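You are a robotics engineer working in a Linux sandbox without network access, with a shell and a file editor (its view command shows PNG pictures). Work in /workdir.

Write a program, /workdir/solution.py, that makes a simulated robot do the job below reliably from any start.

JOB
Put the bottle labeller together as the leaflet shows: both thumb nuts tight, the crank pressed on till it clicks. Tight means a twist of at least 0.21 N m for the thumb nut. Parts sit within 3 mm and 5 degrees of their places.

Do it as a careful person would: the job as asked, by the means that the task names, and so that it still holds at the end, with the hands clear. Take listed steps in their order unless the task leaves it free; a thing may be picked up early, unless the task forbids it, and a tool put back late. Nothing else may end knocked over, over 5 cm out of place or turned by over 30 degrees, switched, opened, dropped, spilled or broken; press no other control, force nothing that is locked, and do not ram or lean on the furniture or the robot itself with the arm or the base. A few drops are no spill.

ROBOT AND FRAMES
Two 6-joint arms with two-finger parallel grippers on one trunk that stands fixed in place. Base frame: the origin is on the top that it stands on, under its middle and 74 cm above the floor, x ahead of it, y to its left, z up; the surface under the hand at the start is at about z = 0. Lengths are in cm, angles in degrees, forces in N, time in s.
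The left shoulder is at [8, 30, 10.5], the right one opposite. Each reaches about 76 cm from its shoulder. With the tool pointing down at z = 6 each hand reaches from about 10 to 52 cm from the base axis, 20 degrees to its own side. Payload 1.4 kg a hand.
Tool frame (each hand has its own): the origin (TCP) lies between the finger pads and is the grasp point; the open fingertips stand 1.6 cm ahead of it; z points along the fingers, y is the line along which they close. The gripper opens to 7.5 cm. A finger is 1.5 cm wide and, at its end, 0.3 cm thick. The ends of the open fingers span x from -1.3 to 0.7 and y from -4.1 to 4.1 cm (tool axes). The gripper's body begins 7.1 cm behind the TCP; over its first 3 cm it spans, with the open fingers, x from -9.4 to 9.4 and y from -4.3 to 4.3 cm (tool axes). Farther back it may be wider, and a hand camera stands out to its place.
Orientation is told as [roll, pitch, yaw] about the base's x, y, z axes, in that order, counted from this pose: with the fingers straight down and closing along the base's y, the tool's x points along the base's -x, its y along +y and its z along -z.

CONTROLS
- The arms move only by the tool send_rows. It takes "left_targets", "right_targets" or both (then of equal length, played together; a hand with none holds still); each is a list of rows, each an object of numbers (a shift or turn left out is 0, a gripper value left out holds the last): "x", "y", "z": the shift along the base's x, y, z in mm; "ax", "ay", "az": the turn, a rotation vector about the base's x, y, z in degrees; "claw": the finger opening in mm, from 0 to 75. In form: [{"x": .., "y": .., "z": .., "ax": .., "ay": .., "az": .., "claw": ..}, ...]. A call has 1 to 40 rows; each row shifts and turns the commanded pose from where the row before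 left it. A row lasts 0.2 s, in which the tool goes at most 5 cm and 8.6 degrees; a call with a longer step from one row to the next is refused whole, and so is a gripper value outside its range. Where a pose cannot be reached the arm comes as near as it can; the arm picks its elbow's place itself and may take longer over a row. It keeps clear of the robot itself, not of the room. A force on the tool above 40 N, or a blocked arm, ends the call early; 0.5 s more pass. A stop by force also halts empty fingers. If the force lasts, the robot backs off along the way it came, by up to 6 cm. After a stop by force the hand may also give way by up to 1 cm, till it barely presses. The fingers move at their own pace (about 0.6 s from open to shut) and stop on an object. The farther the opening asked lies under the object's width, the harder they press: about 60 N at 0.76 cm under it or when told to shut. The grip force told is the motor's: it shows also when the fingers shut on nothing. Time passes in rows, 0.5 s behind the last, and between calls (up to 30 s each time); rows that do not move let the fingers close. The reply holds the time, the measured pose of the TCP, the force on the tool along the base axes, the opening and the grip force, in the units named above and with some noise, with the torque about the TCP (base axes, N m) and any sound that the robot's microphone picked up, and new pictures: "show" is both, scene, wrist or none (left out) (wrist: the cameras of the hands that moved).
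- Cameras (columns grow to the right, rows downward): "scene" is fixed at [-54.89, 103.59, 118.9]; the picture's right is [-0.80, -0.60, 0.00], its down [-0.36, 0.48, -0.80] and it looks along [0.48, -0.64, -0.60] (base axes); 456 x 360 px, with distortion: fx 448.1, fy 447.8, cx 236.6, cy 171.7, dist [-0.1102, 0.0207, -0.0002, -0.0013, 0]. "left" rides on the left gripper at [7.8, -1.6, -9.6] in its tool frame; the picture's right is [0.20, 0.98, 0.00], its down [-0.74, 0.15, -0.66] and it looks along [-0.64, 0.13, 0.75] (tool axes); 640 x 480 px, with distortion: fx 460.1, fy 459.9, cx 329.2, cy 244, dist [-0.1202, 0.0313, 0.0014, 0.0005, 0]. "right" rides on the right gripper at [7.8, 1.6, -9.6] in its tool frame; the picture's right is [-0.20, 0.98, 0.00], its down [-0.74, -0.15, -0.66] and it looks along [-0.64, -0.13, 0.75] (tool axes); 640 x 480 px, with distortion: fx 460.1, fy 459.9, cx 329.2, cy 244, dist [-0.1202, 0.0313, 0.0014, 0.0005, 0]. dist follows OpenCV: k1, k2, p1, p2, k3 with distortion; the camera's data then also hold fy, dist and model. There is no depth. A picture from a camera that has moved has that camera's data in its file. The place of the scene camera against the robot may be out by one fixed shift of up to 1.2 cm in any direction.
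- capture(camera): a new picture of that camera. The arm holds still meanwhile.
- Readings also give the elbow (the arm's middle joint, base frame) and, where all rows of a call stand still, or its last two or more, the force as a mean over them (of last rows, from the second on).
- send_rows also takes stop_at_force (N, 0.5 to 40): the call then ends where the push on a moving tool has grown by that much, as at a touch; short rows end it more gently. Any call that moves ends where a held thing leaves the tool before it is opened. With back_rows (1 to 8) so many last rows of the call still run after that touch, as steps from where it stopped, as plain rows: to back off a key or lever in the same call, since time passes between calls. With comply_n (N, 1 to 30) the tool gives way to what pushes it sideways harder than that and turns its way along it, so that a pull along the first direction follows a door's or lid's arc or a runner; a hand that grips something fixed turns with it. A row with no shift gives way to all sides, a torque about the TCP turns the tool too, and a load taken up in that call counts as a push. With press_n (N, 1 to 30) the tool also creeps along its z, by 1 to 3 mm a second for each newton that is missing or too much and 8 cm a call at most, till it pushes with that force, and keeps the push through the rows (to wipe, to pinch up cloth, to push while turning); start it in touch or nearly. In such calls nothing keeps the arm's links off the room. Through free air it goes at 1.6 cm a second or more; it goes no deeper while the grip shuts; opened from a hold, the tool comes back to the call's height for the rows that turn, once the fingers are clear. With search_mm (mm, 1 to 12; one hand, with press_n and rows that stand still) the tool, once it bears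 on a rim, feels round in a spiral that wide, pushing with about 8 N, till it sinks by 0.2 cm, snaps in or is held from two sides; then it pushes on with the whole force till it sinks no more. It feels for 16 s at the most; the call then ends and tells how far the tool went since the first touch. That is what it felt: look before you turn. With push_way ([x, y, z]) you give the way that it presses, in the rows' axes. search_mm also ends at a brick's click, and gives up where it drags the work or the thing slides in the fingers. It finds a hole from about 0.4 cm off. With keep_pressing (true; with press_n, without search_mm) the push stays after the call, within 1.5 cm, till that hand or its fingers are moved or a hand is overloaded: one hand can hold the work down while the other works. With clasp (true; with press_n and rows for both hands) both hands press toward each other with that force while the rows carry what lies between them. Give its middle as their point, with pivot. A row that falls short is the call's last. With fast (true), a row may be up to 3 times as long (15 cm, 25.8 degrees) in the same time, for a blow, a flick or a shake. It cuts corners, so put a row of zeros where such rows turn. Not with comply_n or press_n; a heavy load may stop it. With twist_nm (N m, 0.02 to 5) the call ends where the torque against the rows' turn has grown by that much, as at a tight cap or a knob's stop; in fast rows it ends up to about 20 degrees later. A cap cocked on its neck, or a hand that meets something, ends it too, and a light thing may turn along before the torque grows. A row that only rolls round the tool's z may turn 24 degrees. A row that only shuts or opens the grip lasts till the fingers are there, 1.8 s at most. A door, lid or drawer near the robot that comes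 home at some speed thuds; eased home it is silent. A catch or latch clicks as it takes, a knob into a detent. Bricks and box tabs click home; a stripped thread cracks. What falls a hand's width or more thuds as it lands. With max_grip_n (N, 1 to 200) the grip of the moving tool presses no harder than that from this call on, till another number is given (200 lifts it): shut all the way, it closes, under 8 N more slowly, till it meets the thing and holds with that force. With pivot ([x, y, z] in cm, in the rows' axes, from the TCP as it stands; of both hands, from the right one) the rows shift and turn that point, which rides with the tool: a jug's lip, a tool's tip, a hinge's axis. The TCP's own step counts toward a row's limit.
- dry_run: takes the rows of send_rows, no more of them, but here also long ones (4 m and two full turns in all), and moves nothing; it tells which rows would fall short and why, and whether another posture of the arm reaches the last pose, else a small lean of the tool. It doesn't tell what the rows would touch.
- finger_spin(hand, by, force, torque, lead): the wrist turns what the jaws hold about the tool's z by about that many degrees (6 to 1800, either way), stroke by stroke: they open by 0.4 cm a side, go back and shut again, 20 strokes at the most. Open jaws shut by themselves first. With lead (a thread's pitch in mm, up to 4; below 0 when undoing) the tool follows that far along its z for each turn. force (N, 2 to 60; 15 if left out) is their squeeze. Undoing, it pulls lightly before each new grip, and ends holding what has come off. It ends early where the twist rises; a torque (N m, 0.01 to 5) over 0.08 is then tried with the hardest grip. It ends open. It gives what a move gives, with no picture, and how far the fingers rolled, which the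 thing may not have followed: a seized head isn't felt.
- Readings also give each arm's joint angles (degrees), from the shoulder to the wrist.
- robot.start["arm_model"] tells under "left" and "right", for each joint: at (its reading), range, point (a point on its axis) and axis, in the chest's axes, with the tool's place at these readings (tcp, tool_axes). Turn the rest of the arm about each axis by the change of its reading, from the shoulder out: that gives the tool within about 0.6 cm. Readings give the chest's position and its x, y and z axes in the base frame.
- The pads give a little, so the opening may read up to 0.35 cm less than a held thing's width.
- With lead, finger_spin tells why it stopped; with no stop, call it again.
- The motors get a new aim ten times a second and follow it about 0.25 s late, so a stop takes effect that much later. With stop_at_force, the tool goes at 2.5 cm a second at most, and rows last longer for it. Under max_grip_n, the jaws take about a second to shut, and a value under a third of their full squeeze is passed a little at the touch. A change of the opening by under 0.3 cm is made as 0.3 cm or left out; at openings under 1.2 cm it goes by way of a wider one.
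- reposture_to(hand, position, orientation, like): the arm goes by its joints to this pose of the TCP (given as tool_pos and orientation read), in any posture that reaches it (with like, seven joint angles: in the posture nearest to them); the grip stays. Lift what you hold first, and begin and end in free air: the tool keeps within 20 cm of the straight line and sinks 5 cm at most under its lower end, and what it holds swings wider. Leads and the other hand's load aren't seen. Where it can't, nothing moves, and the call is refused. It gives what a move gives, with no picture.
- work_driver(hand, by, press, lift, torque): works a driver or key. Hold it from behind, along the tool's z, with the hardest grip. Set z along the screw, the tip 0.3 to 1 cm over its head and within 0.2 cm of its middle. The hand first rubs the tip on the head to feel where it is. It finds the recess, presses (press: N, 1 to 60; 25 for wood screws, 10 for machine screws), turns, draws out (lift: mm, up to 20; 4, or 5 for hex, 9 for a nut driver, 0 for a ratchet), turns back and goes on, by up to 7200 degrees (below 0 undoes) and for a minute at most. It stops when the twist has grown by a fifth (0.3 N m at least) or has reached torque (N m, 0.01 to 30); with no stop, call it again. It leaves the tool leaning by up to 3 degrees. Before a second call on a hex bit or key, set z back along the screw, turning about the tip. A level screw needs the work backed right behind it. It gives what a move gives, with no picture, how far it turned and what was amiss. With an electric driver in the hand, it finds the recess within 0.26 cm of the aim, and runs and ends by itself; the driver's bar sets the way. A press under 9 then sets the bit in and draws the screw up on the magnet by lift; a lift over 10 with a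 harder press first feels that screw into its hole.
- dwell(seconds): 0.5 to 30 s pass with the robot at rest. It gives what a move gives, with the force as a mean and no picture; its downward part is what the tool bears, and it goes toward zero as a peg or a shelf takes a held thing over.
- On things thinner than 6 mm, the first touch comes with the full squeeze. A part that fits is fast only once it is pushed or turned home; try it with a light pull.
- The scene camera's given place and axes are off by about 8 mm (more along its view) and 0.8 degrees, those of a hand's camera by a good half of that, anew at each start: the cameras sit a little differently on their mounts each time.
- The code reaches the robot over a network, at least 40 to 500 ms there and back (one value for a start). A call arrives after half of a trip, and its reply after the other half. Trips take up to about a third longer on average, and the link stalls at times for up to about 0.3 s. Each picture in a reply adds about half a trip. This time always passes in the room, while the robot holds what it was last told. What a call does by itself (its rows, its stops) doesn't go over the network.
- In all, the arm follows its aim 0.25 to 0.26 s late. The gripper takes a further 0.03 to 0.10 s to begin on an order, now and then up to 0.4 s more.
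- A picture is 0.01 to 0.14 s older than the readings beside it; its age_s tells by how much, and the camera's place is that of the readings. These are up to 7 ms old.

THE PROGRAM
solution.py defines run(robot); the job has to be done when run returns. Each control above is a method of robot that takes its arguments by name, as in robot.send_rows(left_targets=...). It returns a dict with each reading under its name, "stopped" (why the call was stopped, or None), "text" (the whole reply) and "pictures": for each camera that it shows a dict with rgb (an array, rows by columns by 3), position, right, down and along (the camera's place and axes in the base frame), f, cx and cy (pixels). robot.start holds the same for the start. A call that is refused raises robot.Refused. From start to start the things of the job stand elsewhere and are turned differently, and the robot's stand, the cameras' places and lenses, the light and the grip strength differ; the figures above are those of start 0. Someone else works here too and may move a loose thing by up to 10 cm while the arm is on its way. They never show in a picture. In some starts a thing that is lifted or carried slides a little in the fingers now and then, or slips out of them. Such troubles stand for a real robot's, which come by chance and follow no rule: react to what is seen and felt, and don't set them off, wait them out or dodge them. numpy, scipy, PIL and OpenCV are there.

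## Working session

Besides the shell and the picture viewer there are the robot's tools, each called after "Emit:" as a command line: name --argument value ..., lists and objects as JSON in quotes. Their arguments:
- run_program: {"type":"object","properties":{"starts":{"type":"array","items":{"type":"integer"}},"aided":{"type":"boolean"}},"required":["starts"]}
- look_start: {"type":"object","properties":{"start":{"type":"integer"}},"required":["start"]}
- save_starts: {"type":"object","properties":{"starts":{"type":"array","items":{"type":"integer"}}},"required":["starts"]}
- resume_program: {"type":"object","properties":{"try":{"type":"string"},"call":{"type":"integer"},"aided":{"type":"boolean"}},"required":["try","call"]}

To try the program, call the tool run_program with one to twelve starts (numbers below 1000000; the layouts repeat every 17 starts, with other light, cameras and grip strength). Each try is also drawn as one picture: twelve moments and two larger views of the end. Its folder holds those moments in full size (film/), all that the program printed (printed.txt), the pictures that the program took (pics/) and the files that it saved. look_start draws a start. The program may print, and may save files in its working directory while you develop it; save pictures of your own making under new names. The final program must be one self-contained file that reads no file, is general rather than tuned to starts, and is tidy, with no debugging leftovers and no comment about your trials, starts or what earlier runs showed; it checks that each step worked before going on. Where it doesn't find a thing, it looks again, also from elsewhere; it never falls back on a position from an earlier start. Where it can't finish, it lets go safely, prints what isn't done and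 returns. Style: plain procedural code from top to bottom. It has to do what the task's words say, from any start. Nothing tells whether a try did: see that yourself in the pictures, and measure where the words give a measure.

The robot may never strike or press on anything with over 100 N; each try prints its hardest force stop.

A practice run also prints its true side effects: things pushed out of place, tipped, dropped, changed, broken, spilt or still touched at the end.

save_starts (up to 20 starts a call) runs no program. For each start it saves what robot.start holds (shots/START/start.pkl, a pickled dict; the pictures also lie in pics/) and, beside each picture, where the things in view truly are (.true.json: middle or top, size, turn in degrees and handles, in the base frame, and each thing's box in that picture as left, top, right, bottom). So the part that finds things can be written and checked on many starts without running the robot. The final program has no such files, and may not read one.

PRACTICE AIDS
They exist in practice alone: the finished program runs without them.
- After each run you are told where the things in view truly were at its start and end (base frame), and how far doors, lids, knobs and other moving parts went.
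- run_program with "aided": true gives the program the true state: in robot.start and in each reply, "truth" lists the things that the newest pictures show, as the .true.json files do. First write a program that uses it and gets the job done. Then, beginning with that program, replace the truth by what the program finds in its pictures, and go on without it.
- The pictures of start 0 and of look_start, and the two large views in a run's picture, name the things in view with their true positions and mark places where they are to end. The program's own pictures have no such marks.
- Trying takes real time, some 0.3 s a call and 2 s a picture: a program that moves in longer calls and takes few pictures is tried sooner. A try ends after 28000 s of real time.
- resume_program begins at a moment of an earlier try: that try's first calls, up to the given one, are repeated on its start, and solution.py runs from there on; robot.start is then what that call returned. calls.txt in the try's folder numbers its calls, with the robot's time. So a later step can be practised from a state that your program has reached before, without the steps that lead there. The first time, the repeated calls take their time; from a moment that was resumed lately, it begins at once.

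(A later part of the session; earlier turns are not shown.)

```bash
cd /workdir && cat src/30_space.py src/40_moves.py src/50_seeing.py
```

```text
# ---------------------------------------------------------------- free space

def shape_of(name):
    return SHAPES[name.rstrip(' 12')]


def corners(shape):
    """Points round the rims of a shape's solids."""
    if 'corners' not in shape:
        points = []
        for x, y, r, z0, z1 in shape.get('cyl', []):
            a = np.linspace(0, 2 * np.pi, 8 + 4 * int(r), endpoint=False)
            points += [(x + r * np.cos(b), y + r * np.sin(b), z) for b in a for z in (z0, z1)]
        for x0, x1, y0, y1, z0, z1 in shape.get('box', []):
            points += [(x, y, z) for x in np.linspace(x0, x1, 3) for y in np.linspace(y0, y1, 5) for z in (z0, z1)]
        shape['corners'] = np.array(points)
    return shape['corners']


def middle_of(shape):
    return (corners(shape).min(0) + corners(shape).max(0)) / 2


def centre(name):
    return apply(THINGS[name], middle_of(shape_of(name)))


def seat(name):
    return THINGS['deck'] @ shift(*SEATS[name][:3])


def entry_of(name):
    """How far over its seat a part is as it enters."""
    return SEATS[name][3] - SEATS[name][2]


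def off_seat(name, T):
    """How far a part's axis is beside and over where it belongs, and how far it leans."""
    T, middle = inv(seat(name)) @ T, middle_of(shape_of(name)) * UP
    off, level = apply(T, middle) - middle, (T @ handling(name)['same'])[:, 2, 2].max()
    return norm(off[:2]), off[2], np.arccos(np.clip(level, -1, 1))


def yaw_of(T):
    return np.arctan2(T[..., 1, 0], T[..., 0, 0])


def gap_to_shape(shape, Q):
    gaps = []
    for x, y, r, z0, z1 in shape.get('cyl', []):
        gaps.append(np.c_[np.hypot(Q[:, 0] - x, Q[:, 1] - y) - r, np.maximum(z0 - Q[:, 2], Q[:, 2] - z1)])
    for box in shape.get('box', []):
        gaps.append(np.maximum(box[0::2] - Q, Q - box[1::2]))
    return np.min([norm(np.maximum(g, 0), axis=1) + np.minimum(g.max(1), 0) for g in gaps], 0)


def gap_to_things(P, skip=(), table=True):
    """Distance from each point to the table and to the things on it, exact up to 6 cm."""
    flat = P.reshape(-1, 3)
    gaps = flat[:, 2] - (STATE['unseen height'] if table else -20)
    for name, T in THINGS.items():
        if name not in skip:
            rim = apply(T, corners(shape_of(name)))
            low = np.flatnonzero(flat[:, 2] < rim[:, 2].max() + 6)
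            near = low[(np.abs(flat[low, :2] - rim[:, :2].mean(0)) < np.ptp(rim[:, :2], axis=0) / 2 + 7).all(1)]
            if len(near):
                gaps[near] = np.minimum(gaps[near], gap_to_shape(shape_of(name), apply(inv(T), flat[near])))
    return gaps.reshape(P.shape[:-1])


def gap_to_room(P):
    """Distance to the walls on the right, to the posts of the robot and to where the leaflet may be."""
    x, y, z = P[..., 0], P[..., 1], P[..., 2]
    gaps = [y + 70, np.maximum(y - STATE['wall'], 27 - x), np.hypot(x - 1, y) - 7]
    gaps += [np.maximum(np.hypot(x - a['base'][0], y - a['base'][1]) - 6.5, z - 15) for a in ARM.values()]
    if 'leaflet' not in THINGS:
        gaps.append(np.maximum(0.8 * (47 - x) + 0.58 * z, -37 - y))
    return np.min(gaps, 0)


def finger_balls():
    """Balls (x, y, z, r) that fill one finger, whose pad lies in the plane y = 0."""
    balls, z = [], 1.45
    while z > -7:
        r = np.interp(-z, [-1.6, 1.1, 5], [0.15, 0.39, 1.2])
        back = np.interp(-z, [-1.6, 1.3, 3.1, 5, 6.5], [-0.3, -3.0, -4.7, -7.6, -9.4])
        count = int((0.68 - back) / max(0.4, 1.7 * r)) + 1
        balls += [(x, r, z, r + 0.03 * (1.45 - z)) for x in np.linspace(back + r, 0.68 - r, count)]
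        z -= max(0.4, 1.5 * r)
    return np.array(balls)


FINGER_BALLS = finger_balls()
BODY_BALLS = np.array([(x, y, -9.0, 2.3) for x in (-7.6, -4.4, -1.2) for y in (-3, 0, 3)]
                      + [(-4.4, 0, -13, 3.8), (-4.4, 0, -17, 4.2)])


def hand_balls(hand, width):
    finger = FINGER_BALLS + (0, width / 2, 0, 0)
    eye = ARM[hand]['mount'][:3, 3]
    stalk = [np.r_[eye + (0.5, 0, -0.5), 2.2], np.r_[eye - (2.5, 0, 0), 1.2], np.r_[eye - (5, 0, 0), 1.2]]
    return np.vstack([finger, finger * (1, -1, 1, 1), BODY_BALLS, stalk])


def clearance(hand, q, width, skip=(), load=None):
    """The least gap round the hand, and round the points of its load, at each of the postures q."""
    balls = hand_balls(hand, width)
    if load is not None:
        balls = np.vstack([balls, np.c_[load, np.zeros(len(load))]])
    P = apply(true_pose(hand, q), balls[:, :3])
    _, links, axes = forward(hand, q)
    shoulder, upper = links[:, None, 1], links[:, None, 2] - links[:, None, 1]
    along = np.clip(((P - shoulder) * upper).sum(-1) / (upper * upper).sum(-1), 0, 1)
    to_arm = norm(P - shoulder - along[..., None] * upper, axis=-1) - 4
    gaps = np.minimum(np.minimum(gap_to_things(P, skip), gap_to_room(P)), to_arm) - balls[:, 3]
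    motors = np.stack([links[:, 3], links[:, 4] - 6 * axes[:, 4]], 1)
    to_motors = np.minimum(gap_to_things(motors, skip), gap_to_room(motors)).min(1) - 4.8
    to_axis = 0.4 * (norm((links[:, 4] - links[:, 0])[:, :2], axis=1) - 7)
    return np.min([gaps.min(1), to_motors, to_axis], 0)


# ---------------------------------------------------------------- moving

class Trouble(Exception):
    """A step did not go as planned; the scene has to be looked at again."""


def call(control, **arguments):
    try:
        STATE['reply'] = getattr(STATE['robot'], control)(**arguments)
    except STATE['robot'].Refused as refusal:
        raise Trouble('a move was refused: %s' % refusal)
    STATE['clicked'] |= 'click' in STATE['reply']['text']
    return STATE['reply']


def send(hand, path, claw=None, **options):
    """Plays a path of joint aims as rows. Returns whether it ran to its end."""
    path = np.vstack([ARM[hand]['aim'], path])
    T = forward(hand, path)[0]
    steps = np.c_[10 * np.diff(T[:, :3, 3], axis=0),
                  np.degrees(turn_of(T[1:, :3, :3] @ np.swapaxes(T[:-1, :3, :3], 1, 2)))]
    rows = [dict(zip(('x', 'y', 'z', 'ax', 'ay', 'az'), step.tolist())) for step in steps]
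    if claw is not None:
        rows[0]['claw'] = float(np.clip(10 * claw, 0, 75))
    for first in range(0, len(rows), 40):
        reply = call('send_rows', **{hand + '_targets': rows[first:first + 40]}, **options)
        if reply['stopped'] or any('out of reach' in key for key in reply):
            ARM[hand]['aim'] = joints(hand)
            return False
    ARM[hand]['aim'] = path[-1]
    return True


def set_claw(hand, width, **options):
    send(hand, [ARM[hand]['aim']] * 2, claw=width, **options)


def paced(hand, knots):
    """A path through these postures, in rows that start and end gently."""
    dense = np.vstack([np.linspace(a, b, 12)[1:] for a, b in zip(knots[:-1], knots[1:])])
    dense = np.vstack([knots[0], dense])
    T = forward(hand, dense)[0]
    swing = norm(turn_of(T[1:, :3, :3] @ np.swapaxes(T[:-1, :3, :3], 1, 2)), axis=1)
    effort = np.maximum(norm(np.diff(T[:, :3, 3], axis=0), axis=1) / 2.0, swing / 0.085)
    effort = np.r_[0, np.cumsum(np.maximum(effort, np.abs(np.diff(dense, axis=0)).max(1) / 0.085) + 1e-6)]
    s = np.linspace(0, 1, int(1.1 * effort[-1]) + 3)[1:]
    s = (s * s * (3 - 2 * s) + s) / 2 * effort[-1]
    return np.stack([np.interp(s, effort, column) for column in dense.T], 1)


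def load_points(hand):
    load = ARM[hand]['load']
    if load:
        rim = corners(shape_of(load['name']))
        return apply(load['pose'], np.vstack([rim, rim[::3] * (0.5, 0.5, 1), rim[:2] * (0, 0, 1)]))


def route(hand, goal, width):
    """A path to the goal posture that keeps clear of everything known, or None."""
    start, load, lift = ARM[hand]['aim'], load_points(hand), np.radians([0, -1, 0, 0, 0, 0])
    ends = clearance(hand, np.array([start, goal]), width, load=load)
    routes = [[start, start + a * lift, goal + b * lift, goal]
              for a, b in sorted(((a, b) for a in (0, 6, 13, 24) for b in (0, 6, 13, 24)), key=sum)]
    random = np.random.default_rng(0)
    for _ in range(60):
        via = (start + goal) / 2 + np.radians(random.normal([0, -15, 0, 0, 0, 0], [10, 15, 15, 15, 15, 15]))
        via = np.clip(via, np.radians(JOINT_LOW + 5), np.radians(JOINT_HIGH - 5))
        routes.append([start, start + random.choice([0, 8]) * lift, via, goal + random.choice([0, 8]) * lift, goal])
    best, best_room = None, -np.inf
    for knots in routes:
        path = paced(hand, knots)
        T = forward(hand, np.vstack([start, path]))[0][:, :3, 3]
        needed = np.minimum(1.8, np.minimum(ends[0] + 0.15 * norm(T[1:] - T[0], axis=1),
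                                            ends[1] + 0.15 * norm(T[1:] - T[-1], axis=1)) - 0.2)
        gaps = clearance(hand, path, width, load=load)
        room = (gaps - needed).min()
        if room >= 0:
            return path
        if room > best_room and gaps.min() > min(0.6, ends.min() - 0.2):
            best, best_room = path, room
    return best


def travel(hand, goal, width=None):
    """Goes to a posture. The fingers close to the width before it, or open to it afterwards."""
    if width and width < opening(hand) - 0.3:
        set_claw(hand, width)
    lag = miss(hand, aimed(hand), np.zeros(3))
    if norm(lag[:3]) > 1.5 or norm(lag[3:]) > 0.08:
        note('resync', hand, off=lag)
        ARM[hand]['aim'] = joints(hand)
    path = route(hand, goal, opening(hand))
    if path is None:
        raise Trouble('no free way for the %s hand' % hand)
    if not send(hand, path):
        raise Trouble('the %s hand was stopped on its way' % hand)
    if width and width > opening(hand) + 0.3:
        set_claw(hand, width)


def aimed(hand):
    return true_pose(hand, ARM[hand]['aim'])


def slide(hand, T, pace=1.0, **options):
    """Moves the aim in a straight line to the true pose T."""
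    here = aimed(hand)
    way = change(here, T, here[:3, 3])
    count = int(max(norm(way[:3]) / pace, norm(way[3:]) / 0.05)) + 1
    q, margin = solve(hand, np.array([nudged(here, way * (i + 1) / count, here[:3, 3]) for i in range(count)]))
    if margin.min() < -1.5:
        raise Trouble('the %s hand cannot reach that far' % hand)
    if not send(hand, q, **options):
        raise Trouble('the %s hand was stopped' % hand)


def miss(hand, T, point):
    """The shift and turn that would take the tool to T, as they show at a point that rides with the tool."""
    here = true_pose(hand)
    return change(here, T, apply(here, point))


def correct(hand, x, point, pace=0.5):
    slide(hand, nudged(aimed(hand), x, apply(aimed(hand), point)), pace)


def push(hand, depth):
    correct(hand, np.r_[0, 0, -depth, 0, 0, 0], np.zeros(3), 0.3)


def home_in(hand, T, way, heights, point=np.zeros(3)):
    """Goes to each of the heights over T, along the way, making up for what the soft joints fall short."""
    for height in heights:
        x = miss(hand, shift(*height * way) @ T, point)
        along = x[:3] @ way * way
        correct(hand, np.r_[along + 0.8 * (x[:3] - along), 0.6 * x[3:]], point)


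def rise(hand, way=UP, least=2.0):
    """Backs off along the way till the hand and its load are clear of things, as far as the arm reaches."""
    here, heights = aimed(hand), np.arange(0.5, 14, 0.5)
    q, margin = solve(hand, frame(t=heights[:, None] * way) @ here)
    count = np.argmin(np.r_[margin > 0, False])
    if count:
        gaps = clearance(hand, q[:count], opening(hand), load=load_points(hand))
        last = np.argmax(np.minimum(gaps, 1.5) - 9 * (heights[:count] < least) + 0.001 * np.minimum(heights[:count], least))
        slide(hand, shift(*heights[last] * way) @ here, 0.6)


def park(hand):
    if np.abs(ARM[hand]['aim'] - PARKED[hand]).max() > 0.05:
        travel(hand, PARKED[hand])


def make_room(hand):
    park('left' if hand == 'right' else 'right')


# ---------------------------------------------------------------- seeing

WIDTH, HEIGHT = 700, 530
FINGER_EDGES = [[(0.68, 0.29, 1.56), (0.68, 0.78, -1.1), (0.68, 2.42, -5.05)],
                [(0.55, 0, 1.6), (-0.25, 0, 1.58), (-0.5, 0, 1.42), (-1.45, 0, 0.48), (-3.0, 0.06, -1.28),
                 (-4.65, 0.2, -3.08)]]
FINGER_PIECES = [
    [(x, y, 1.6) for x in (0.68, -0.3) for y in (0, 0.29)] + [(x, y, -1.1) for x in (0.68, -2.9) for y in (0, 0.78)],
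    [(x, y, -1.1) for x in (0.68, -2.9) for y in (0, 0.78)] + [(x, 2.65, -5.5) for x in (0.68, -6.8)]
    + [(x, y, -7.2) for x in (0.68, -8.2) for y in (0.3, 2.65)]]
BODY_PIECE = [(x, y, z) for x in (-9.4, 1.0) for y in (-6, 6) for z in (-6.3, -10)]
HULLS = [np.unique(ConvexHull(p).equations.round(5), axis=0) for p in FINGER_PIECES + [BODY_PIECE]]


def make_view(hand, picture):
    """An undistorted picture as brightness and two tints, with the state of the hand that took it."""
    f, cx, cy = picture['f'], picture['cx'], picture['cy']
    lens = np.array([[f, 0, cx], [0, picture['fy'], cy], [0, 0, 1]])
    ideal = np.array([[f, 0, cx + 30], [0, f, cy + 25], [0, 0, 1]])
    mx, my = cv2.initUndistortRectifyMap(lens, np.array(picture['dist']), None, ideal, (WIDTH, HEIGHT), cv2.CV_32FC1)
    rgb = cv2.remap(picture['rgb'], mx, my, cv2.INTER_CUBIC, borderMode=cv2.BORDER_REPLICATE)
    r, g, b = cv2.split(np.log(cv2.GaussianBlur(rgb.astype(np.float32), (0, 0), 0.8) + 20))
    rows, columns = picture['rgb'].shape[:2]
    view = dict(hand=hand, f=f, c=ideal[:2, 2], width=opening(hand), load=ARM[hand]['load'],
                q=inverse(hand, camera_pose(picture) @ inv(ARM[hand]['told']))[0],
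                image=np.dstack([(r + g + b) / 3, 1.5 * (r - g), 1.5 * ((r + g) / 2 - b)]), rgb=rgb,
                inside=(mx > 3) & (my > 3) & (mx < columns - 4) & (my < rows - 4))
    place_view(view)
    return view


def place_view(view):
    view['tool'] = true_pose(view['hand'], view['q'])
    view['T'] = view['tool'] @ ARM[view['hand']]['mount']


def look(hand):
    return make_view(hand, STATE['robot'].capture(camera=hand)['pictures'][hand])


def project(view, P):
    c = (P - view['T'][:3, 3]) @ view['T'][:3, :3]
    return view['f'] * c[..., :2] / np.maximum(c[..., 2:], 0.5) + view['c']


def pixel(image, u):
    """The image's values at the pixels u, and zero outside it."""
    column, row = np.rint(u[..., 0]).astype(int), np.rint(u[..., 1]).astype(int)
    inside = (column >= 0) & (column < WIDTH) & (row >= 0) & (row < HEIGHT)
    return image[row * inside, column * inside] * inside


def segment(a, b, step):
    a, b = np.array(a, float), np.array(b, float)
    count = max(2, int(norm(b - a) / step))
    return np.c_[a + (np.arange(count)[:, None] + 0.5) / count * (b - a), np.tile(unit(b - a), (count, 1))]


def circle(x, y, r, z, step):
    a = np.linspace(0, 2 * np.pi, max(12, int(2 * np.pi * r / step)), endpoint=False)
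    return np.c_[x + r * np.cos(a), y + r * np.sin(a), z + 0 * a, -np.sin(a), np.cos(a), 0 * a]


def edges(shape, eye):
    """Points and tangents along a shape's sharp edges, and along its round sides as seen from the eye."""
    step = shape.get('step', 0.2)
    if 'edges' not in shape:
        found = [circle(x, y, r, z, step) for x, y, r, *ends in shape.get('cyl', []) + shape.get('ring', [])
                 for z in ends]
        for x0, x1, y0, y1, *ends in shape.get('box', []) + shape.get('slot', []):
            rim = [(x0, y0), (x1, y0), (x1, y1), (x0, y1)]
            found += [segment(rim[i - 1] + (z,), rim[i] + (z,), step) for i in range(4) for z in ends]
            found += [segment(p + (ends[0],), p + (ends[1],), step) for p in rim if len(ends) == 2]
        shape['edges'] = np.vstack(found)
    found = [shape['edges']]
    for x, y, r, z0, z1 in shape.get('cyl', []):
        away = np.hypot(eye[0] - x, eye[1] - y)
        for side in (-1, 1) if away > r else ():
            a = np.arctan2(eye[1] - y, eye[0] - x) + side * np.arccos(r / away)
            foot = (x + r * np.cos(a), y + r * np.sin(a))
            found.append(segment(foot + (z0,), foot + (z1,), step))
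    return np.vstack(found)


def behind_shape(shape, Q, eye, shrink):
    """Which of the points Q the shape hides from the eye, all in the shape's frame."""
    D, hidden = eye - Q + 1e-9, np.zeros(len(Q), bool)
    for x, y, r, z0, z1 in shape.get('cyl', []):
        p, a = Q[:, :2] - (x, y), (D[:, :2] ** 2).sum(1)
        b = (p * D[:, :2]).sum(1) / a
        half = np.sqrt(np.maximum(b * b - ((p * p).sum(1) - (r - shrink) ** 2) / a, 0))
        low, high = (z0 + shrink - Q[:, 2]) / D[:, 2], (z1 - shrink - Q[:, 2]) / D[:, 2]
        enter = np.maximum(np.maximum(-b - half, np.minimum(low, high)), 0)
        hidden |= enter < np.minimum(np.minimum(-b + half, np.maximum(low, high)), 1)
    for box in shape.get('box', []):
        low, high = (np.add(box[0::2], shrink) - Q) / D, (np.subtract(box[1::2], shrink) - Q) / D
        hidden |= np.maximum(np.minimum(low, high).max(1), 0) < np.minimum(np.maximum(low, high).min(1), 1)
    return hidden


def behind_hand(hand, width, Q):
    """Which of the points Q, in the tool's frame, the hand hides from its own camera."""
    eye, hidden = ARM[hand]['mount'][:3, 3], np.zeros(len(Q), bool)
    for hull, side, out in [(h, s, width / 2) for h in HULLS[:2] for s in (-1, 1)] + [(HULLS[2], 1, 0)]:
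        p, e = Q * (1, side, 1) - (0, out, 0), eye * (1, side, 1) - (0, out, 0)
        rate = (e - p) @ hull[:, :3].T + 1e-9
        s = (0.08 - p @ hull[:, :3].T - hull[:, 3]) / rate
        hidden |= np.maximum(np.where(rate < 0, s, 0).max(1), 0) < np.minimum(np.where(rate > 0, s, 1).min(1), 1)
    return hidden


def behind_things(view, P, name):
    """Which of the points P are hidden by things other than the named one."""
    eye, hidden = view['T'][:3, 3], np.zeros(len(P), bool)
    others = dict(THINGS)
    if view['load']:
        others[view['load']['name']] = view['tool'] @ view['load']['pose']
    u = project(view, P)
    for other, T in others.items():
        if other != name and len(P):
            box = project(view, apply(T, corners(shape_of(other))))
            near = ((u > box.min(0) - 15) & (u < box.max(0) + 15)).all(1) & ~hidden
            if near.any():
                hidden[near] = behind_shape(shape_of(other), apply(inv(T), P[near]), apply(inv(T), eye), 0.12)
    return hidden


def own_edges(view, name, T):
    """Points and tangents of the edges that the thing itself does not hide."""
    eye = apply(inv(T), view['T'][:3, 3])
    E = edges(shape_of(name), eye)
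    E = E[~behind_shape(shape_of(name), E[:, :3], eye, 0.012)]
    return apply(T, E[:, :3]), E[:, 3:] @ T[:3, :3].T


def normals(view, P, tangents):
    u = project(view, P)
    return u, unit((project(view, P + 0.01 * tangents) - u)[..., ::-1] * (-1, 1))


def outline(view, name, T):
    """The edge points of a thing that should show in a view, their pixels and their normals there."""
    P, tangents = own_edges(view, name, T)
    u, n = normals(view, P, tangents)
    shows = pixel(view['inside'], u) & ((P - view['T'][:3, 3]) @ view['T'][:3, 2] > 2)
    shows[shows] = ~behind_hand(view['hand'], view['width'], apply(inv(view['tool']), P[shows]))
    shows[shows] = ~behind_things(view, P[shows], name)
    return P[shows], u[shows], n[shows]


def match(view, u, n, reach, faint=0.04):
    """Offsets along the normals to the nearest clear edge in the picture, and how clear each is."""
    s = np.arange(-int(reach) - 2, int(reach) + 3, dtype=np.float32)
    profile = 0
    for aside in (-1.2, 0, 1.2):
        at = (u[:, None] + s[:, None] * n[:, None] + aside * (n[:, ::-1] * (1, -1))[:, None]).astype(np.float32)
        profile = profile + cv2.remap(view['image'], at[..., 0], at[..., 1], cv2.INTER_LINEAR,
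                                      borderMode=cv2.BORDER_REPLICATE) / 3
    slope = norm(profile[:, 2:] - profile[:, :-2], axis=2) / 2
    a, b, c, s = slope[:, :-2], slope[:, 1:-1], slope[:, 2:], s[2:-2]
    merit = ((b >= a) & (b > c)) * b / (b + faint) * np.exp(-0.5 * (s / (0.7 * reach)) ** 2)
    best = np.arange(len(u)), merit.argmax(1)
    a, b, c = a[best], b[best], c[best]
    offset = s[best[1]] + np.clip(0.5 * (a - c) / (a - 2 * b + c - 1e-9), -0.5, 0.5)
    return offset, (merit[best] > 0) * b * b / (b * b + 0.02 ** 2)


def slopes(view, P, n, pivot):
    """How far each edge moves along its normal in the picture, per shift and turn about the pivot."""
    c = (P - view['T'][:3, 3]) @ view['T'][:3, :3]
    g = view['f'] / c[:, 2:] * np.c_[n, -(n * c[:, :2]).sum(1) / c[:, 2]] @ view['T'][:3, :3].T
    return np.c_[g, np.cross(P - pivot, g)]


def change(A, B, pivot):
    """The shift and turn about the pivot that take frame A to frame B."""
    M = B @ inv(A)
    return np.concatenate([apply(M, pivot) - pivot, turn_of(M[:3, :3])])


def fit(name, T, views, reaches, spread, slack=1.5, axes=np.eye(3)):
    """Refines a thing's pose on its edges in the views.

    The spread is how far the pose may be off, as six deviations along the axes. Each view may also
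    be off by some pixels of slack. Returns the pose, the share of edges found, their number and the
    information that they give.
    """
    middle, first, size = middle_of(shape_of(name)), T, 6 + 2 * len(views)
    stiff = np.diag(np.r_[spread, np.repeat(slack * np.ones(len(views)), 2)] ** -2.0)
    stiff[:6, :6] = np.kron(np.eye(2), axes) @ stiff[:6, :6] @ np.kron(np.eye(2), axes.T)
    offsets = np.zeros((len(views), 2))
    for reach in reaches:
        pivot, rows, misses, weights = apply(T, middle), [], [], []
        for i, view in enumerate(views):
            P, u, n = outline(view, name, T)
            if len(P) > 3:
                miss, weight = match(view, u + offsets[i], n, reach)
                row = np.zeros((len(P), size))
                row[:, :6], row[:, 6 + 2 * i:8 + 2 * i] = slopes(view, P, n, pivot), n
                rows.append(row), misses.append(miss), weights.append(weight)
        if not rows:
            return T, 0.0, 0, np.zeros((6, 6))
        J, miss, weight = np.vstack(rows), np.concatenate(misses), np.concatenate(weights)
        drift, x = np.r_[change(first, T, pivot), offsets.ravel()], np.zeros(size)
        for _ in range(5):
            w = weight / (1 + ((miss - J @ x) / (0.35 * reach)) ** 2) ** 2 / max(1.5, 0.5 * reach) ** 2
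            information = J.T @ (J * w[:, None])
            x = np.linalg.solve(information + stiff, J.T @ (w * miss) - stiff @ drift)
        T, offsets = nudged(T, x[:6], pivot), offsets + x[6:].reshape(-1, 2)
    share = np.mean(weight * np.exp(-0.5 * (miss - J @ x) ** 2))
    return T, share, len(miss), information[:6, :6]


def fit_mount(view):
    """Finds where the camera truly sits on its hand, from the edges of the fingers."""
    hand = view['hand']
    lines = [(np.array(line) + (0, view['width'] / 2, 0)) * (1, side, 1) for line in FINGER_EDGES for side in (-1, 1)]
    E = np.vstack([segment(a, b, 0.1) for line in lines for a, b in zip(line[:-1], line[1:])])
    told = mount = ARM[hand]['told']
    stiff = np.diag(np.repeat([0.5, 0.005], 3) ** -2.0)
    for reach in (40, 30, 20, 12, 8, 5, 3, 2, 2):
        camera, eye = dict(view, T=mount), mount[:3, 3]
        u, n = normals(camera, E[:, :3], E[:, 3:])
        shows = (u[:, 0] > 40) & (u[:, 0] < WIDTH - 40) & (u[:, 1] < HEIGHT - 40)
        miss, weight = match(camera, u[shows], n[shows], reach, faint=0.25)
        J, x = -slopes(camera, E[shows, :3], n[shows], eye), np.zeros(6)
        for _ in range(8):
            w = weight / (1 + ((miss - J @ x) / (0.3 * reach)) ** 2) ** 2 / (0.8 * reach) ** 2
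            x = np.linalg.solve(J.T @ (J * w[:, None]) + stiff, J.T @ (w * miss) - stiff @ change(told, mount, eye))
        mount = nudged(mount, x, eye)
    return mount, np.mean(np.abs(miss - J @ x) < 1)
```

```bash
cd /workdir && cat src/60_finding.py src/70_looking.py
```

```text
# ---------------------------------------------------------------- finding things

def open_view(view):
    """The part of the picture that the hand leaves free."""
    if 'open' not in view:
        mask, camera = view['inside'].astype(np.uint8), dict(view, T=ARM[view['hand']]['mount'])
        for piece in [(np.array(p) + (0, view['width'] / 2, 0)) * (1, s, 1) for p in FINGER_PIECES for s in (-1, 1)]:
            cv2.fillConvexPoly(mask, cv2.convexHull(project(camera, piece).astype(np.int32)), 0)
        mask[HEIGHT - 70:] = 0
        view['open'] = cv2.erode(mask, np.ones((9, 9), np.uint8))
    return view['open']


def edge_maps(view, tolerance):
    """For each of eight directions, how clear an edge of that direction lies within the tolerance."""
    key = ('edges', tolerance)
    if key not in view:
        image = cv2.GaussianBlur(view['image'], (0, 0), 1.0)
        gx, gy = (cv2.Sobel(image, cv2.CV_32F, *order) / 8 for order in ((1, 0), (0, 1)))
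        a, b = (gx * gx - gy * gy).sum(2), 2 * (gx * gy).sum(2)
        power = np.hypot(a, b) + 1e-9
        clear = power / (power + 0.015 ** 2) * open_view(view)
        disc = cv2.getStructuringElement(cv2.MORPH_ELLIPSE, (2 * tolerance + 1,) * 2)
        maps = []
        for angle in np.arange(8) * np.pi / 4:
            along = np.maximum((a * np.cos(angle) + b * np.sin(angle)) / power, 0) ** 2
            maps.append(cv2.dilate(cv2.blur((255 * clear * along).astype(np.uint8), (3, 3)), disc))
        view[key] = np.array(maps)
    return view[key]


def rate_places(name, R, places, views, tolerance):
    """How well the views show a thing's edges, if it is turned by R and has its middle at each of the places."""
    total, count, middle = np.zeros(len(places)), np.zeros(len(places)), places.mean(0)
    for view in views:
        P, tangents = own_edges(view, name, frame(R, middle - R @ middle_of(shape_of(name))))
        few = np.linspace(0, len(P) - 1, min(len(P), 9 * tolerance + 10)).astype(int)
        n = normals(view, P[few], tangents[few])[1]
        direction = np.rint(np.arctan2(n[:, 1], n[:, 0]) * 8 / np.pi).astype(int) % 8
        u = project(view, P[few] + (places - middle)[:, None])
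        at = np.clip(u[..., 1], 0, HEIGHT - 1).astype(int) * WIDTH + np.clip(u[..., 0], 0, WIDTH - 1).astype(int)
        found = edge_maps(view, tolerance).take(at + direction * WIDTH * HEIGHT) * colour_map(view, name).take(at)
        total += found.mean(1) / 255
        count += open_view(view).take(at).mean(1)
    return total / (count + 0.3)


def balance_white(views):
    """Takes the brightest quarter of one camera's pictures for white."""
    samples = [view['image'][open_view(view) > 0][::20] for view in views]
    bright = np.vstack([s[s[:, 0] > np.percentile(s[:, 0], 75)] for s in samples])
    ARM[views[0]['hand']]['white'] = np.median(bright, 0)


def colour_map(view, name, within=7):
    """Marks the pixels that lie near a patch of the thing's colour."""
    colour = shape_of(name).get('colour')
    if (colour, within) not in view:
        near = np.ones((HEIGHT, WIDTH), np.uint8)
        if colour:
            image = view['image'] - ARM[view['hand']]['white']
            tint, (tolerance, darkest, lightest) = np.array(colour[:2]), colour[2:]
            share = np.clip(image[..., 1:] @ tint / (tint @ tint), 0.55, 1.25)
            near = (norm(image[..., 1:] - share[..., None] * tint, axis=2) < tolerance) & \
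                   (image[..., 0] > darkest) & (image[..., 0] < lightest)
            near = cv2.erode(near.astype(np.uint8), np.ones((3, 3), np.uint8))
        view[colour, within] = cv2.dilate(near, np.ones((2 * within + 1,) * 2, np.uint8))
    return view[colour, within]


def grid(x0, x1, y0, y1, step=0.5):
    return np.mgrid[x0:x1 + 0.01:step, y0:y1 + 0.01:step].reshape(2, -1).T


def best_poses(name, options, tolerance, count):
    """The best rated poses, apart from one another, among options of a turn, places for the middle and views."""
    rated = []
    for R, places, views in options:
        rates = rate_places(name, R, places, views, tolerance)
        for _ in range(2):
            i = rates.argmax()
            rated.append((rates[i], R, places[i]))
            rates[norm(places - places[i], axis=1) < 2] = 0
    chosen = []
    for _, R, place in sorted(rated, key=lambda entry: -entry[0]):
        if len(chosen) < count and sum(norm(place - other) < 2 for _, other in chosen) < 3:
            chosen.append((R, place))
    return [frame(R, place - R @ middle_of(shape_of(name))) for R, place in chosen]


def ground(xy):
    """The height of the table, a board or the deck's plate at these places."""
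    height = np.zeros(xy.shape[:-1])
    for name in LANDMARKS:
        if name in THINGS:
            plate, T = SHAPES[name]['box'][0], THINGS[name]
            on = (np.abs((xy - T[:2, 3]) @ T[:2, :2]) < (plate[1], plate[3])).all(-1)
            height[on] = plate[5]
    return height


def upright(up):
    """The least turn that makes this direction point upward."""
    up = unit(np.array(up, float))
    axis = np.cross(up, UP)
    return turn(np.arccos(np.clip(up[2], -1, 1)) * (unit(axis) if norm(axis) > 1e-6 else np.array([1.0, 0, 0])))


def resting_options(name, ups, xy, views):
    """Each way in which a part may lie, with the places of its middle when it rests at each of xy."""
    shape, options = shape_of(name), []
    rim, blocks = corners(shape) - middle_of(shape), np.unique(xy // 10, axis=0, return_inverse=True)[1].ravel()
    blocks = [(blocks == i, views_of(np.r_[xy[blocks == i].mean(0), 2], views, 5, 3)) for i in set(blocks)]
    for up in ups:
        sweep = np.ptp(rim, axis=0).max() / 2 * (np.hypot(up[0], up[1]) if is_round(shape) else 1)
        for yaw in np.linspace(0, 2 * np.pi, max(1, int(9 * sweep)), endpoint=False):
            R = about(2, yaw) @ upright(up)
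            points = rim @ R.T
            points = points[np.argsort(points[:, 2])[:len(points) // 2]]
            places = np.c_[xy, (ground(xy[:, None] + 0.9 * points[:, :2]) - points[:, 2]).max(1)]
            options += [(R, places[among], near) for among, near in blocks]
    return options


def is_round(shape):
    return 'box' not in shape


def agreement(name, T, views):
    """The share of a part's outline, over all views, that lies beside its colour."""
    hits = [pixel(colour_map(view, name), outline(view, name, T)[1]) for view in views]
    return np.concatenate(hits).mean() if sum(map(len, hits)) else 0.0


def views_of(point, views, count=5, size=1):
    """Those of the views that show the surroundings of a point best."""
    around = point + size * np.vstack([np.eye(3), -np.eye(3)])
    merits = [pixel(open_view(view), project(view, around)).mean() / norm(point - view['T'][:3, 3])
              * ((point - view['T'][:3, 3]) @ view['T'][:3, 2] > 5) for view in views]
    return [views[i] for i in np.argsort(merits)[::-1][:count] if merits[i] > 0.008]


def refine(name, T, views, spread=(1, 1, 0.5, 0.3, 0.3, 0.3), slack=2.5):
    """Fits a part to the views that show it. Returns its pose and how well it fits."""
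    views = views_of(apply(T, middle_of(shape_of(name))), views)
    T, share, count, _ = fit(name, T, views, (12, 8, 5, 3, 2, 2), spread, slack)
    return T, share * agreement(name, T, views) * count / (count + 15) if count else 0.0


def likely_places(name, views, xy):
    """Those of the places that are free and that have edges and the part's colour near them in most views."""
    places = np.c_[xy, ground(xy) + 1.2]
    likely, shown = np.zeros(len(xy)), np.zeros(len(xy))
    for view in views:
        if 'busy' not in view:
            view['busy'] = cv2.dilate((edge_maps(view, 5).max(0) > 130).astype(np.uint8), np.ones((45, 45), np.uint8))
        u = project(view, places)
        free = pixel(open_view(view), u) * ((places - view['T'][:3, 3]) @ view['T'][:3, 2] > 5)
        likely += free * pixel(colour_map(view, name, 30) & view['busy'], u)
        shown += free
    return xy[(likely > 0.55 * shown) & (gap_to_things(places, skip=[name, 'holders', *LANDMARKS]) > 0.3)]


def search(name, views, xy):
    """The pose of a part over the places xy that fits the views best, and how well it fits."""
    xy, ups, best = likely_places(name, views, xy), shape_of(name)['ups'], (None, 0.0)
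    for stage in range(3):
        if stage == 0:
            starts = [THINGS['right board'] @ HELD_ON_BOARD[name]] if name in HELD_ON_BOARD else []
            starts += [shift(z=z) @ seat(name) for z in (0, 0.7)] if name in STATE['last seen'] else []
        else:
            starts = best_poses(name, resting_options(name, ups[:2] if stage == 1 else ups[2:], xy, views), 5, 6)
        for T, score in [refine(name, T, views) for T in starts]:
            if score > best[1] and gap_to_things(apply(T, middle_of(shape_of(name))), [name, 'holders', 'deck']) > 0.1:
                best = T, score
        if best[1] > 0.52:
            break
    return best


# ---------------------------------------------------------------- calibration

LANDMARKS = {'deck': (26, 44, -30, -4), 'right board': (24, 44, -56, -36), 'left board': (22, 44, 2, 26)}


def sight(name, view, starts, reaches):
    """Fits a landmark in one view. A good fit is kept as a sighting, for the calibration."""
    fits = [fit(name, T, [view], reaches, [2, 2, 2, 0.06, 0.06, 0.06], slack=0.01) for T in starts]
    T, share, count, information = max(fits, key=lambda found: found[1] * found[2] / (found[2] + 40))
    if share < 0.5 or count < 70:
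        return None
    pivot = apply(T, middle_of(shape_of(name)))
    spread = inv(information + 1e-3 * np.eye(6))
    eye = view['T'][:3, 3]
    lever = np.eye(6)
    lever[:3, 3:] = np.cross(np.eye(3), pivot - eye).T
    spread = 4 * spread + lever @ np.diag(np.repeat([0.06, 0.003], 3) ** 2) @ lever.T
    STATE['sightings'] = [s for s in STATE['sightings'] if s['view'] is not view or s['name'] != name]
    STATE['sightings'].append(dict(name=name, view=view, seen=inv(view['T']) @ T, weight=np.linalg.cholesky(inv(spread)).T))
    return T


def calibrate(views):
    """Finds the offsets of the arms, and the places of the landmarks on the table, that fit all sightings."""
    names = sorted({s['name'] for s in STATE['sightings']})
    spread = np.tile(np.repeat([0.03, 0.03, 0.5, 0.02, 0.08, 0.005], 3), 2)

    def misfit(x):
        ARM['left']['fix'], ARM['right']['fix'] = x[:18], x[18:36]
        for name, (px, py, yaw) in zip(names, x[36:].reshape(-1, 3)):
            THINGS[name] = frame(about(2, yaw), (px, py, 0))
        misses = [x[:36] / spread]
        for hand in ARM:
            own = [s for s in STATE['sightings'] if s['view']['hand'] == hand]
            q = np.array([s['view']['q'] for s in own] + [PARKED[hand]])
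            tools = true_pose(hand, q)
            misses.append((tools - forward(hand, q)[0])[:, :3, 3].mean(0) / 0.3)
            for s, camera in zip(own, tools @ ARM[hand]['mount']):
                miss = s['weight'] @ change(THINGS[s['name']], camera @ s['seen'], centre(s['name']))
                misses.append(miss / (1 + miss @ miss / 25) ** 0.35)
        return np.concatenate(misses)

    places = [(*THINGS[name][:2, 3], yaw_of(THINGS[name])) for name in names]
    first = np.r_[ARM['left']['fix'], ARM['right']['fix'], np.ravel(places)]
    misfit(least_squares(misfit, first, x_scale=np.r_[spread, [1, 1, 0.03] * len(names)], max_nfev=8).x)
    for view in views:
        place_view(view)


def find_landmark(name, views):
    """Looks for a landmark in the views of one hand, till three of them agree on it."""
    x0, x1, y0, y1 = LANDMARKS[name]
    expected = centre(name) if name in THINGS else np.array([(x0 + x1) / 2, (y0 + y1) / 2, 0])
    points = np.c_[grid(-12, 12, -12, 12, 3), np.zeros(81)] + expected * (1, 1, 0)
    found = []
    for view in sorted(views, key=lambda v: -pixel(open_view(v), project(v, points)).mean())[:6]:
        height = middle_of(shape_of(name))[2]
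        places = np.array([(x, y, height + z) for x, y in grid(x0, x1, y0, y1, 0.8) for z in (-1.2, 0, 1.2)])
        options = [(about(2, yaw), places, [view]) for yaw in np.radians(np.arange(-28, 29, 4))]
        T = sight(name, view, best_poses(name, options, 7, 5), (20, 14, 9, 6, 4, 3, 2))
        if T is not None:
            found.append(T)
            if sum(norm(T[:3, 3] - other[:3, 3]) < 4 for other in found) >= 3:
                break
    if found:
        typical = min(found, key=lambda T: sum(norm(T[:3, 3] - other[:3, 3]) for other in found))
        THINGS.setdefault(name, typical)
    return bool(found)


# ---------------------------------------------------------------- looking around

SIDES = {'left': (13, 54, -9, 33), 'right': (13, 54, -64, -9)}
RANDOM = np.random.default_rng(0)


def viewpoints(hand, points, distances, tries=4000):
    """Free postures in which the hand's camera looks down at one of the points."""
    R = about(2, RANDOM.uniform(-np.pi, np.pi, tries)) @ about(0, RANDOM.uniform(-0.9, 0.9, tries)) \
        @ about(1, RANDOM.uniform(-0.6, 1.0, tries)) @ DOWN
    seen = apply(ARM[hand]['mount'], unit(np.array([0, -0.2, 1])) * RANDOM.uniform(*distances, (tries, 1)))
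    T = frame(R, RANDOM.choice(points, tries) - (R @ seen[..., None])[..., 0])
    q, margin = solve(hand, T)
    across = T[:, 1, 3] > 10 if hand == 'right' else T[:, 1, 3] < -18
    q = q[(margin > 4) & ((T @ ARM[hand]['mount'])[:, 2, 2] < -0.55) & ~across][:500]
    return q[clearance(hand, q, 7.5) > 1.8] if len(q) else q


def inspect(hand, points, count, distances, name=None):
    """Takes pictures of the points, or of the named thing that they belong to, from several sides."""
    make_room(hand)
    q = viewpoints(hand, points, distances)[:120 if name else None]
    if not len(q):
        raise Trouble('the %s hand finds no place to look from' % hand)
    cameras = [dict(ARM[hand]['view'], T=T) for T in true_pose(hand, q) @ ARM[hand]['mount']]
    rays = np.array([camera['T'][:3, 3] - points for camera in cameras])
    worth = np.array([pixel(open_view(ARM[hand]['view']), project(camera, points)) for camera in cameras])
    worth = worth * np.minimum(distances[0] / norm(rays, axis=2), 1) * (unit(rays)[..., 2] > 0.45)
    if name:
        worth *= [~behind_things(camera, points, name) for camera in cameras]
    rays, chosen, here = unit(rays), [], ARM[hand]['aim']
    for _ in range(count):
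        i = np.argmax(worth.mean(1) * (1 - 0.08 * np.abs(q - here).max(1)))
        worth *= np.where(worth[i] > 0, np.clip(0.7 * norm(rays - rays[i], axis=2), 0.05, 0.6), 1)
        chosen.append(q[i])
    views = []
    while chosen:
        travel(hand, chosen.pop(np.abs(np.array(chosen) - ARM[hand]['aim']).max(1).argmin()), 7.5)
        views.append(look(hand))
    return views


def scan(hand, xy, count):
    return inspect(hand, np.c_[xy, np.full(len(xy), 2.0)], count, (26, 35))


def set_up_camera(hand, views):
    ARM[hand]['mount'] = max((fit_mount(view) for view in views), key=lambda found: found[1])[0]
    for view in views + [ARM[hand]['view']]:
        view.pop('open', None)
        place_view(view)
    balance_white(views)


def find_leaflet(views):
    lean, places = about(1, -np.radians(54.5)), grid(54, 67, -24, 8, 0.8)
    views = views_of(np.array([54, -8, 5.0]), views, 6, 14)
    options = [(about(2, yaw) @ lean, np.c_[places, np.full(len(places), 13.1)], views)
               for yaw in np.radians(np.arange(-16, 17, 2))]
    fits = [fit('leaflet', T, views, (14, 9, 6, 4, 3), [1, 1, 0.1, 0.005, 0.02, 0.05], 3)
            for T in best_poses('leaflet', options, 7, 4)]
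    T, share, count, _ = max(fits, key=lambda found: found[1])
    if share > 0.55 and count > 200:
        THINGS['leaflet'] = shift(-0.6) @ T


def side_of(name):
    """The hand on whose side a part is, or belongs as long as it has not been found."""
    if name in THINGS:
        return 'left' if centre(name)[1] > -4 else 'right'
    return 'left' if 'reel' in name or 'nut' in name else 'right'


def survey():
    """Calibrates both arms and finds the deck, the boards, the leaflet and the parts."""
    views = {}
    for hand in ARM:
        travel(hand, PARKED[hand], 7.5)
        ARM[hand]['view'] = look(hand)
    for hand, count in (('right', 14), ('left', 11)):
        x0, x1, y0, y1 = SIDES[hand]
        views[hand] = scan(hand, grid(x0, x1, y0 - 8 * (hand == 'left'), y1 + 8 * (hand == 'right'), 2), count)
        set_up_camera(hand, views[hand])
    for name, hand in (('deck', 'right'), ('right board', 'right'), ('left board', 'left'), ('deck', 'left')):
        if not find_landmark(name, views[hand]):
            views[hand] += scan(hand, grid(*LANDMARKS[name], 2), 6)
            if not find_landmark(name, views[hand][-6:]):
                raise Trouble('the %s was not found' % name)
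        calibrate(views['left'] + views['right'])
    for reaches in ((14, 9, 6, 4, 3, 2), (5, 3, 2, 2)):
        for view in views['left'] + views['right']:
            for name in LANDMARKS:
                sight(name, view, [THINGS[name]], reaches)
        calibrate(views['left'] + views['right'])
    THINGS['holders'] = THINGS['right board']
    find_leaflet(views['left'] + views['right'])
    STATE['unseen height'] = 0
    for name in sorted(SEATS, key=lambda part: ('guide' in part, 'crank' in part)):
        hand = side_of(name)
        T, score = search(name, views[hand], grid(*SIDES[hand]))
        if score > FOUND:
            THINGS[name] = T
        note('found', name, score=score, at=centre(name) if name in THINGS else None)
    STATE['wall'] = min([-58.5] + [apply(T, corners(shape_of(name)))[:, 1].min() for name, T in THINGS.items()
                                   if centre(name)[0] > 30]) - 1.5


def levelled(name, T):
    """The pose set exactly flat, if the part nearly is so and the ground under it is level."""
    shape = shape_of(name)
    under = ground(apply(T, corners(shape))[:, :2])
    up = min((np.array(way) for way in ((0, 0, 1), (0, 0, -1))), key=lambda way: norm(T[:3, :3] @ way - UP))
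    if np.ptp(under) > 0 or norm(T[:3, :3] @ up - UP) > 0.12 * 3 / np.ptp(corners(shape), axis=0).max() + 0.05:
        return T
    return nudged(T, np.r_[0, 0, 0, turn_of(upright(T[:3, :3] @ up))], apply(T, middle_of(shape)))


def turned_to_bore(name, T, views):
    """The spool's pose, turned about its axis so that its square bore fits the views."""
    turns, clear = frame(about(2, np.radians(np.arange(-45, 45, 3)))), np.zeros(30)
    for view in views if name == 'winding spool' else ():
        own = fit(name, T, [view], (4, 2), [0.1] * 3 + [0.002] * 3, 0.01)[0]
        for i, pose in enumerate(own @ turns):
            P, u, n = outline(view, name, pose)
            inner = norm(apply(inv(pose), P)[:, :2], axis=1) < 1
            if inner.any():
                off, weight = match(view, u[inner], n[inner], 4)
                clear[i] += weight @ np.exp(-0.5 * (off / 1.2) ** 2)
    note('bore', name, clear=clear) if clear.any() else None
    return T @ turns[(clear + np.roll(clear, 1) + np.roll(clear, -1)).argmax()] if clear.any() else T


def move_landmark(name, T):
    """Puts a landmark at T, together with what it carries."""
    plate, before = SHAPES[name]['box'][0], THINGS[name]
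    for other in THINGS:
        x, y, _ = apply(inv(before), centre(other))
        if other == name or other not in LANDMARKS and abs(x) < plate[1] and abs(y) < plate[3]:
            THINGS[other] = T @ inv(before) @ THINGS[other]


def follow(name, views):
    """Updates the place of a landmark. Returns False if the views show that it is no longer there."""
    T, share, count, _ = fit(name, THINGS[name], views, (14, 9, 6, 4, 3, 2), [0.3, 0.3, 0.1, 1e-4, 1e-4, 0.015])
    note('follow', name, share=share, count=count, moved=change(THINGS[name], T, centre(name))) if count > 150 else None
    if count > 150 and share > 0.4 and (name == 'deck' or norm(T[:3, 3] - THINGS[name][:3, 3]) > 0.5):
        move_landmark(name, T)
    return count < 150 or share > 0.3


def find_again(name):
    """Looks for a landmark that has been moved."""
    x, y, z = centre(name)
    views = scan('left' if y > 0 else 'right', grid(x - 16, x + 16, y - 18, y + 18, 3), 7)
    xy, views = grid(x - 12, x + 12, y - 12, y + 12, 0.7), views_of(centre(name), views, 5, 10)
    options = [(about(2, yaw) @ THINGS[name][:3, :3], np.c_[xy, np.full(len(xy), z)], views)
               for yaw in np.radians(np.arange(-45, 46, 3))]
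    fits = [fit(name, T, views, (14, 9, 6, 4, 3, 2), [1, 1, 0.05, 1e-4, 1e-4, 0.05])
            for T in [THINGS[name]] + best_poses(name, options, 7, 5)]
    T, share, _, _ = max(fits, key=lambda found: found[1])
    note('again', name, share=share, moved=change(THINGS[name], T, centre(name)))
    if share < 0.35:
        raise Trouble('the %s was not found again' % name)
    move_landmark(name, T)


def look_for(name, hand):
    """Searches round where a part was last seen, and then all over the table."""
    areas = [(side, grid(*SIDES[side]), 10) for side in sorted(SIDES, key=lambda side: side != hand)]
    if name in STATE['last seen']:
        x, y, _ = STATE['last seen'][name]
        areas.insert(0, (hand, grid(max(x - 13, 8), min(x + 13, 58), max(y - 13, -68), min(y + 13, 38)), 7))
    for side, xy, count in areas:
        T, score = search(name, scan(side, xy[::13], count), xy)
        note('search', name, score=score, at=None if T is None else T[:3, 3])
        if score > FOUND:
            THINGS[name] = T
            return
    raise Trouble('the %s was not found' % name)


def deck_in(view):
    """The deck's pose as it shows in one view, which tells little about depth; the share and number of edges found."""
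    return fit('deck', THINGS['deck'], [view], (14, 9, 6, 4, 3, 2), [0.3, 0.3, 0.04, 0.004, 0.004, 0.004], 0.01,
               view['T'][:3, :3])[:3]


def aligned(view):
    """The view with its camera put right by the deck, if enough of that shows."""
    T, share, count = deck_in(view)
    mend = THINGS['deck'] @ inv(T) if share > 0.35 and count > 80 else np.eye(4)
    return dict(view, T=mend @ view['T'], tool=mend @ view['tool'])


def refine_on_pin(name, views):
    """Fits a part as one that can only slide along its pin and turn about it."""
    R, middle = (inv(seat(name)) @ THINGS[name])[:3, :3], middle_of(shape_of(name)) * UP
    R, views = upright(R[:, 2] * np.sign(R[2, 2])) @ R, [aligned(view) for view in views]
    starts = [seat(name) @ frame(R, middle - R @ middle + height * UP)
              for height in (0, 0.4, 0.8, max(1.2, off_seat(name, THINGS[name])[1]))]
    return max((refine(name, T, views, (0.03, 0.03, 0.1, 0.005, 0.005, 0.1), 1.5) for T in starts),
               key=lambda found: found[1])


def locate(name, hand):
    """Looks closely at a part, and searches for it if it is not where it was."""
    for _ in range(3):
        if name not in THINGS:
            look_for(name, hand)
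            hand = side_of(name)
        views = inspect(hand, apply(THINGS[name], corners(shape_of(name))), 3, (16, 24), name)
        moved = [landmark for landmark in LANDMARKS if not follow(landmark, views)]
        for landmark in moved:
            find_again(landmark)
        T, score = refine(name, THINGS[name], views)
        T = levelled(name, T)
        if off_seat(name, THINGS[name])[0] < 1.5:
            pinned, pinned_score = refine_on_pin(name, views)
            note('pinned', name, free=score, score=pinned_score, off=np.array(off_seat(name, T)))
            if pinned_score > 0.75 * score:
                T, score = pinned, pinned_score
        note('locate', name, score=score, moved=change(THINGS[name], T, centre(name)), view=views[0], items=[(name, T)])
        if score > FOUND:
            THINGS[name] = turned_to_bore(name, T, views)
            return
        if not moved:
            STATE['last seen'][name] = centre(name)
            del THINGS[name]
    raise Trouble('the %s could not be seen clearly' % name)
```

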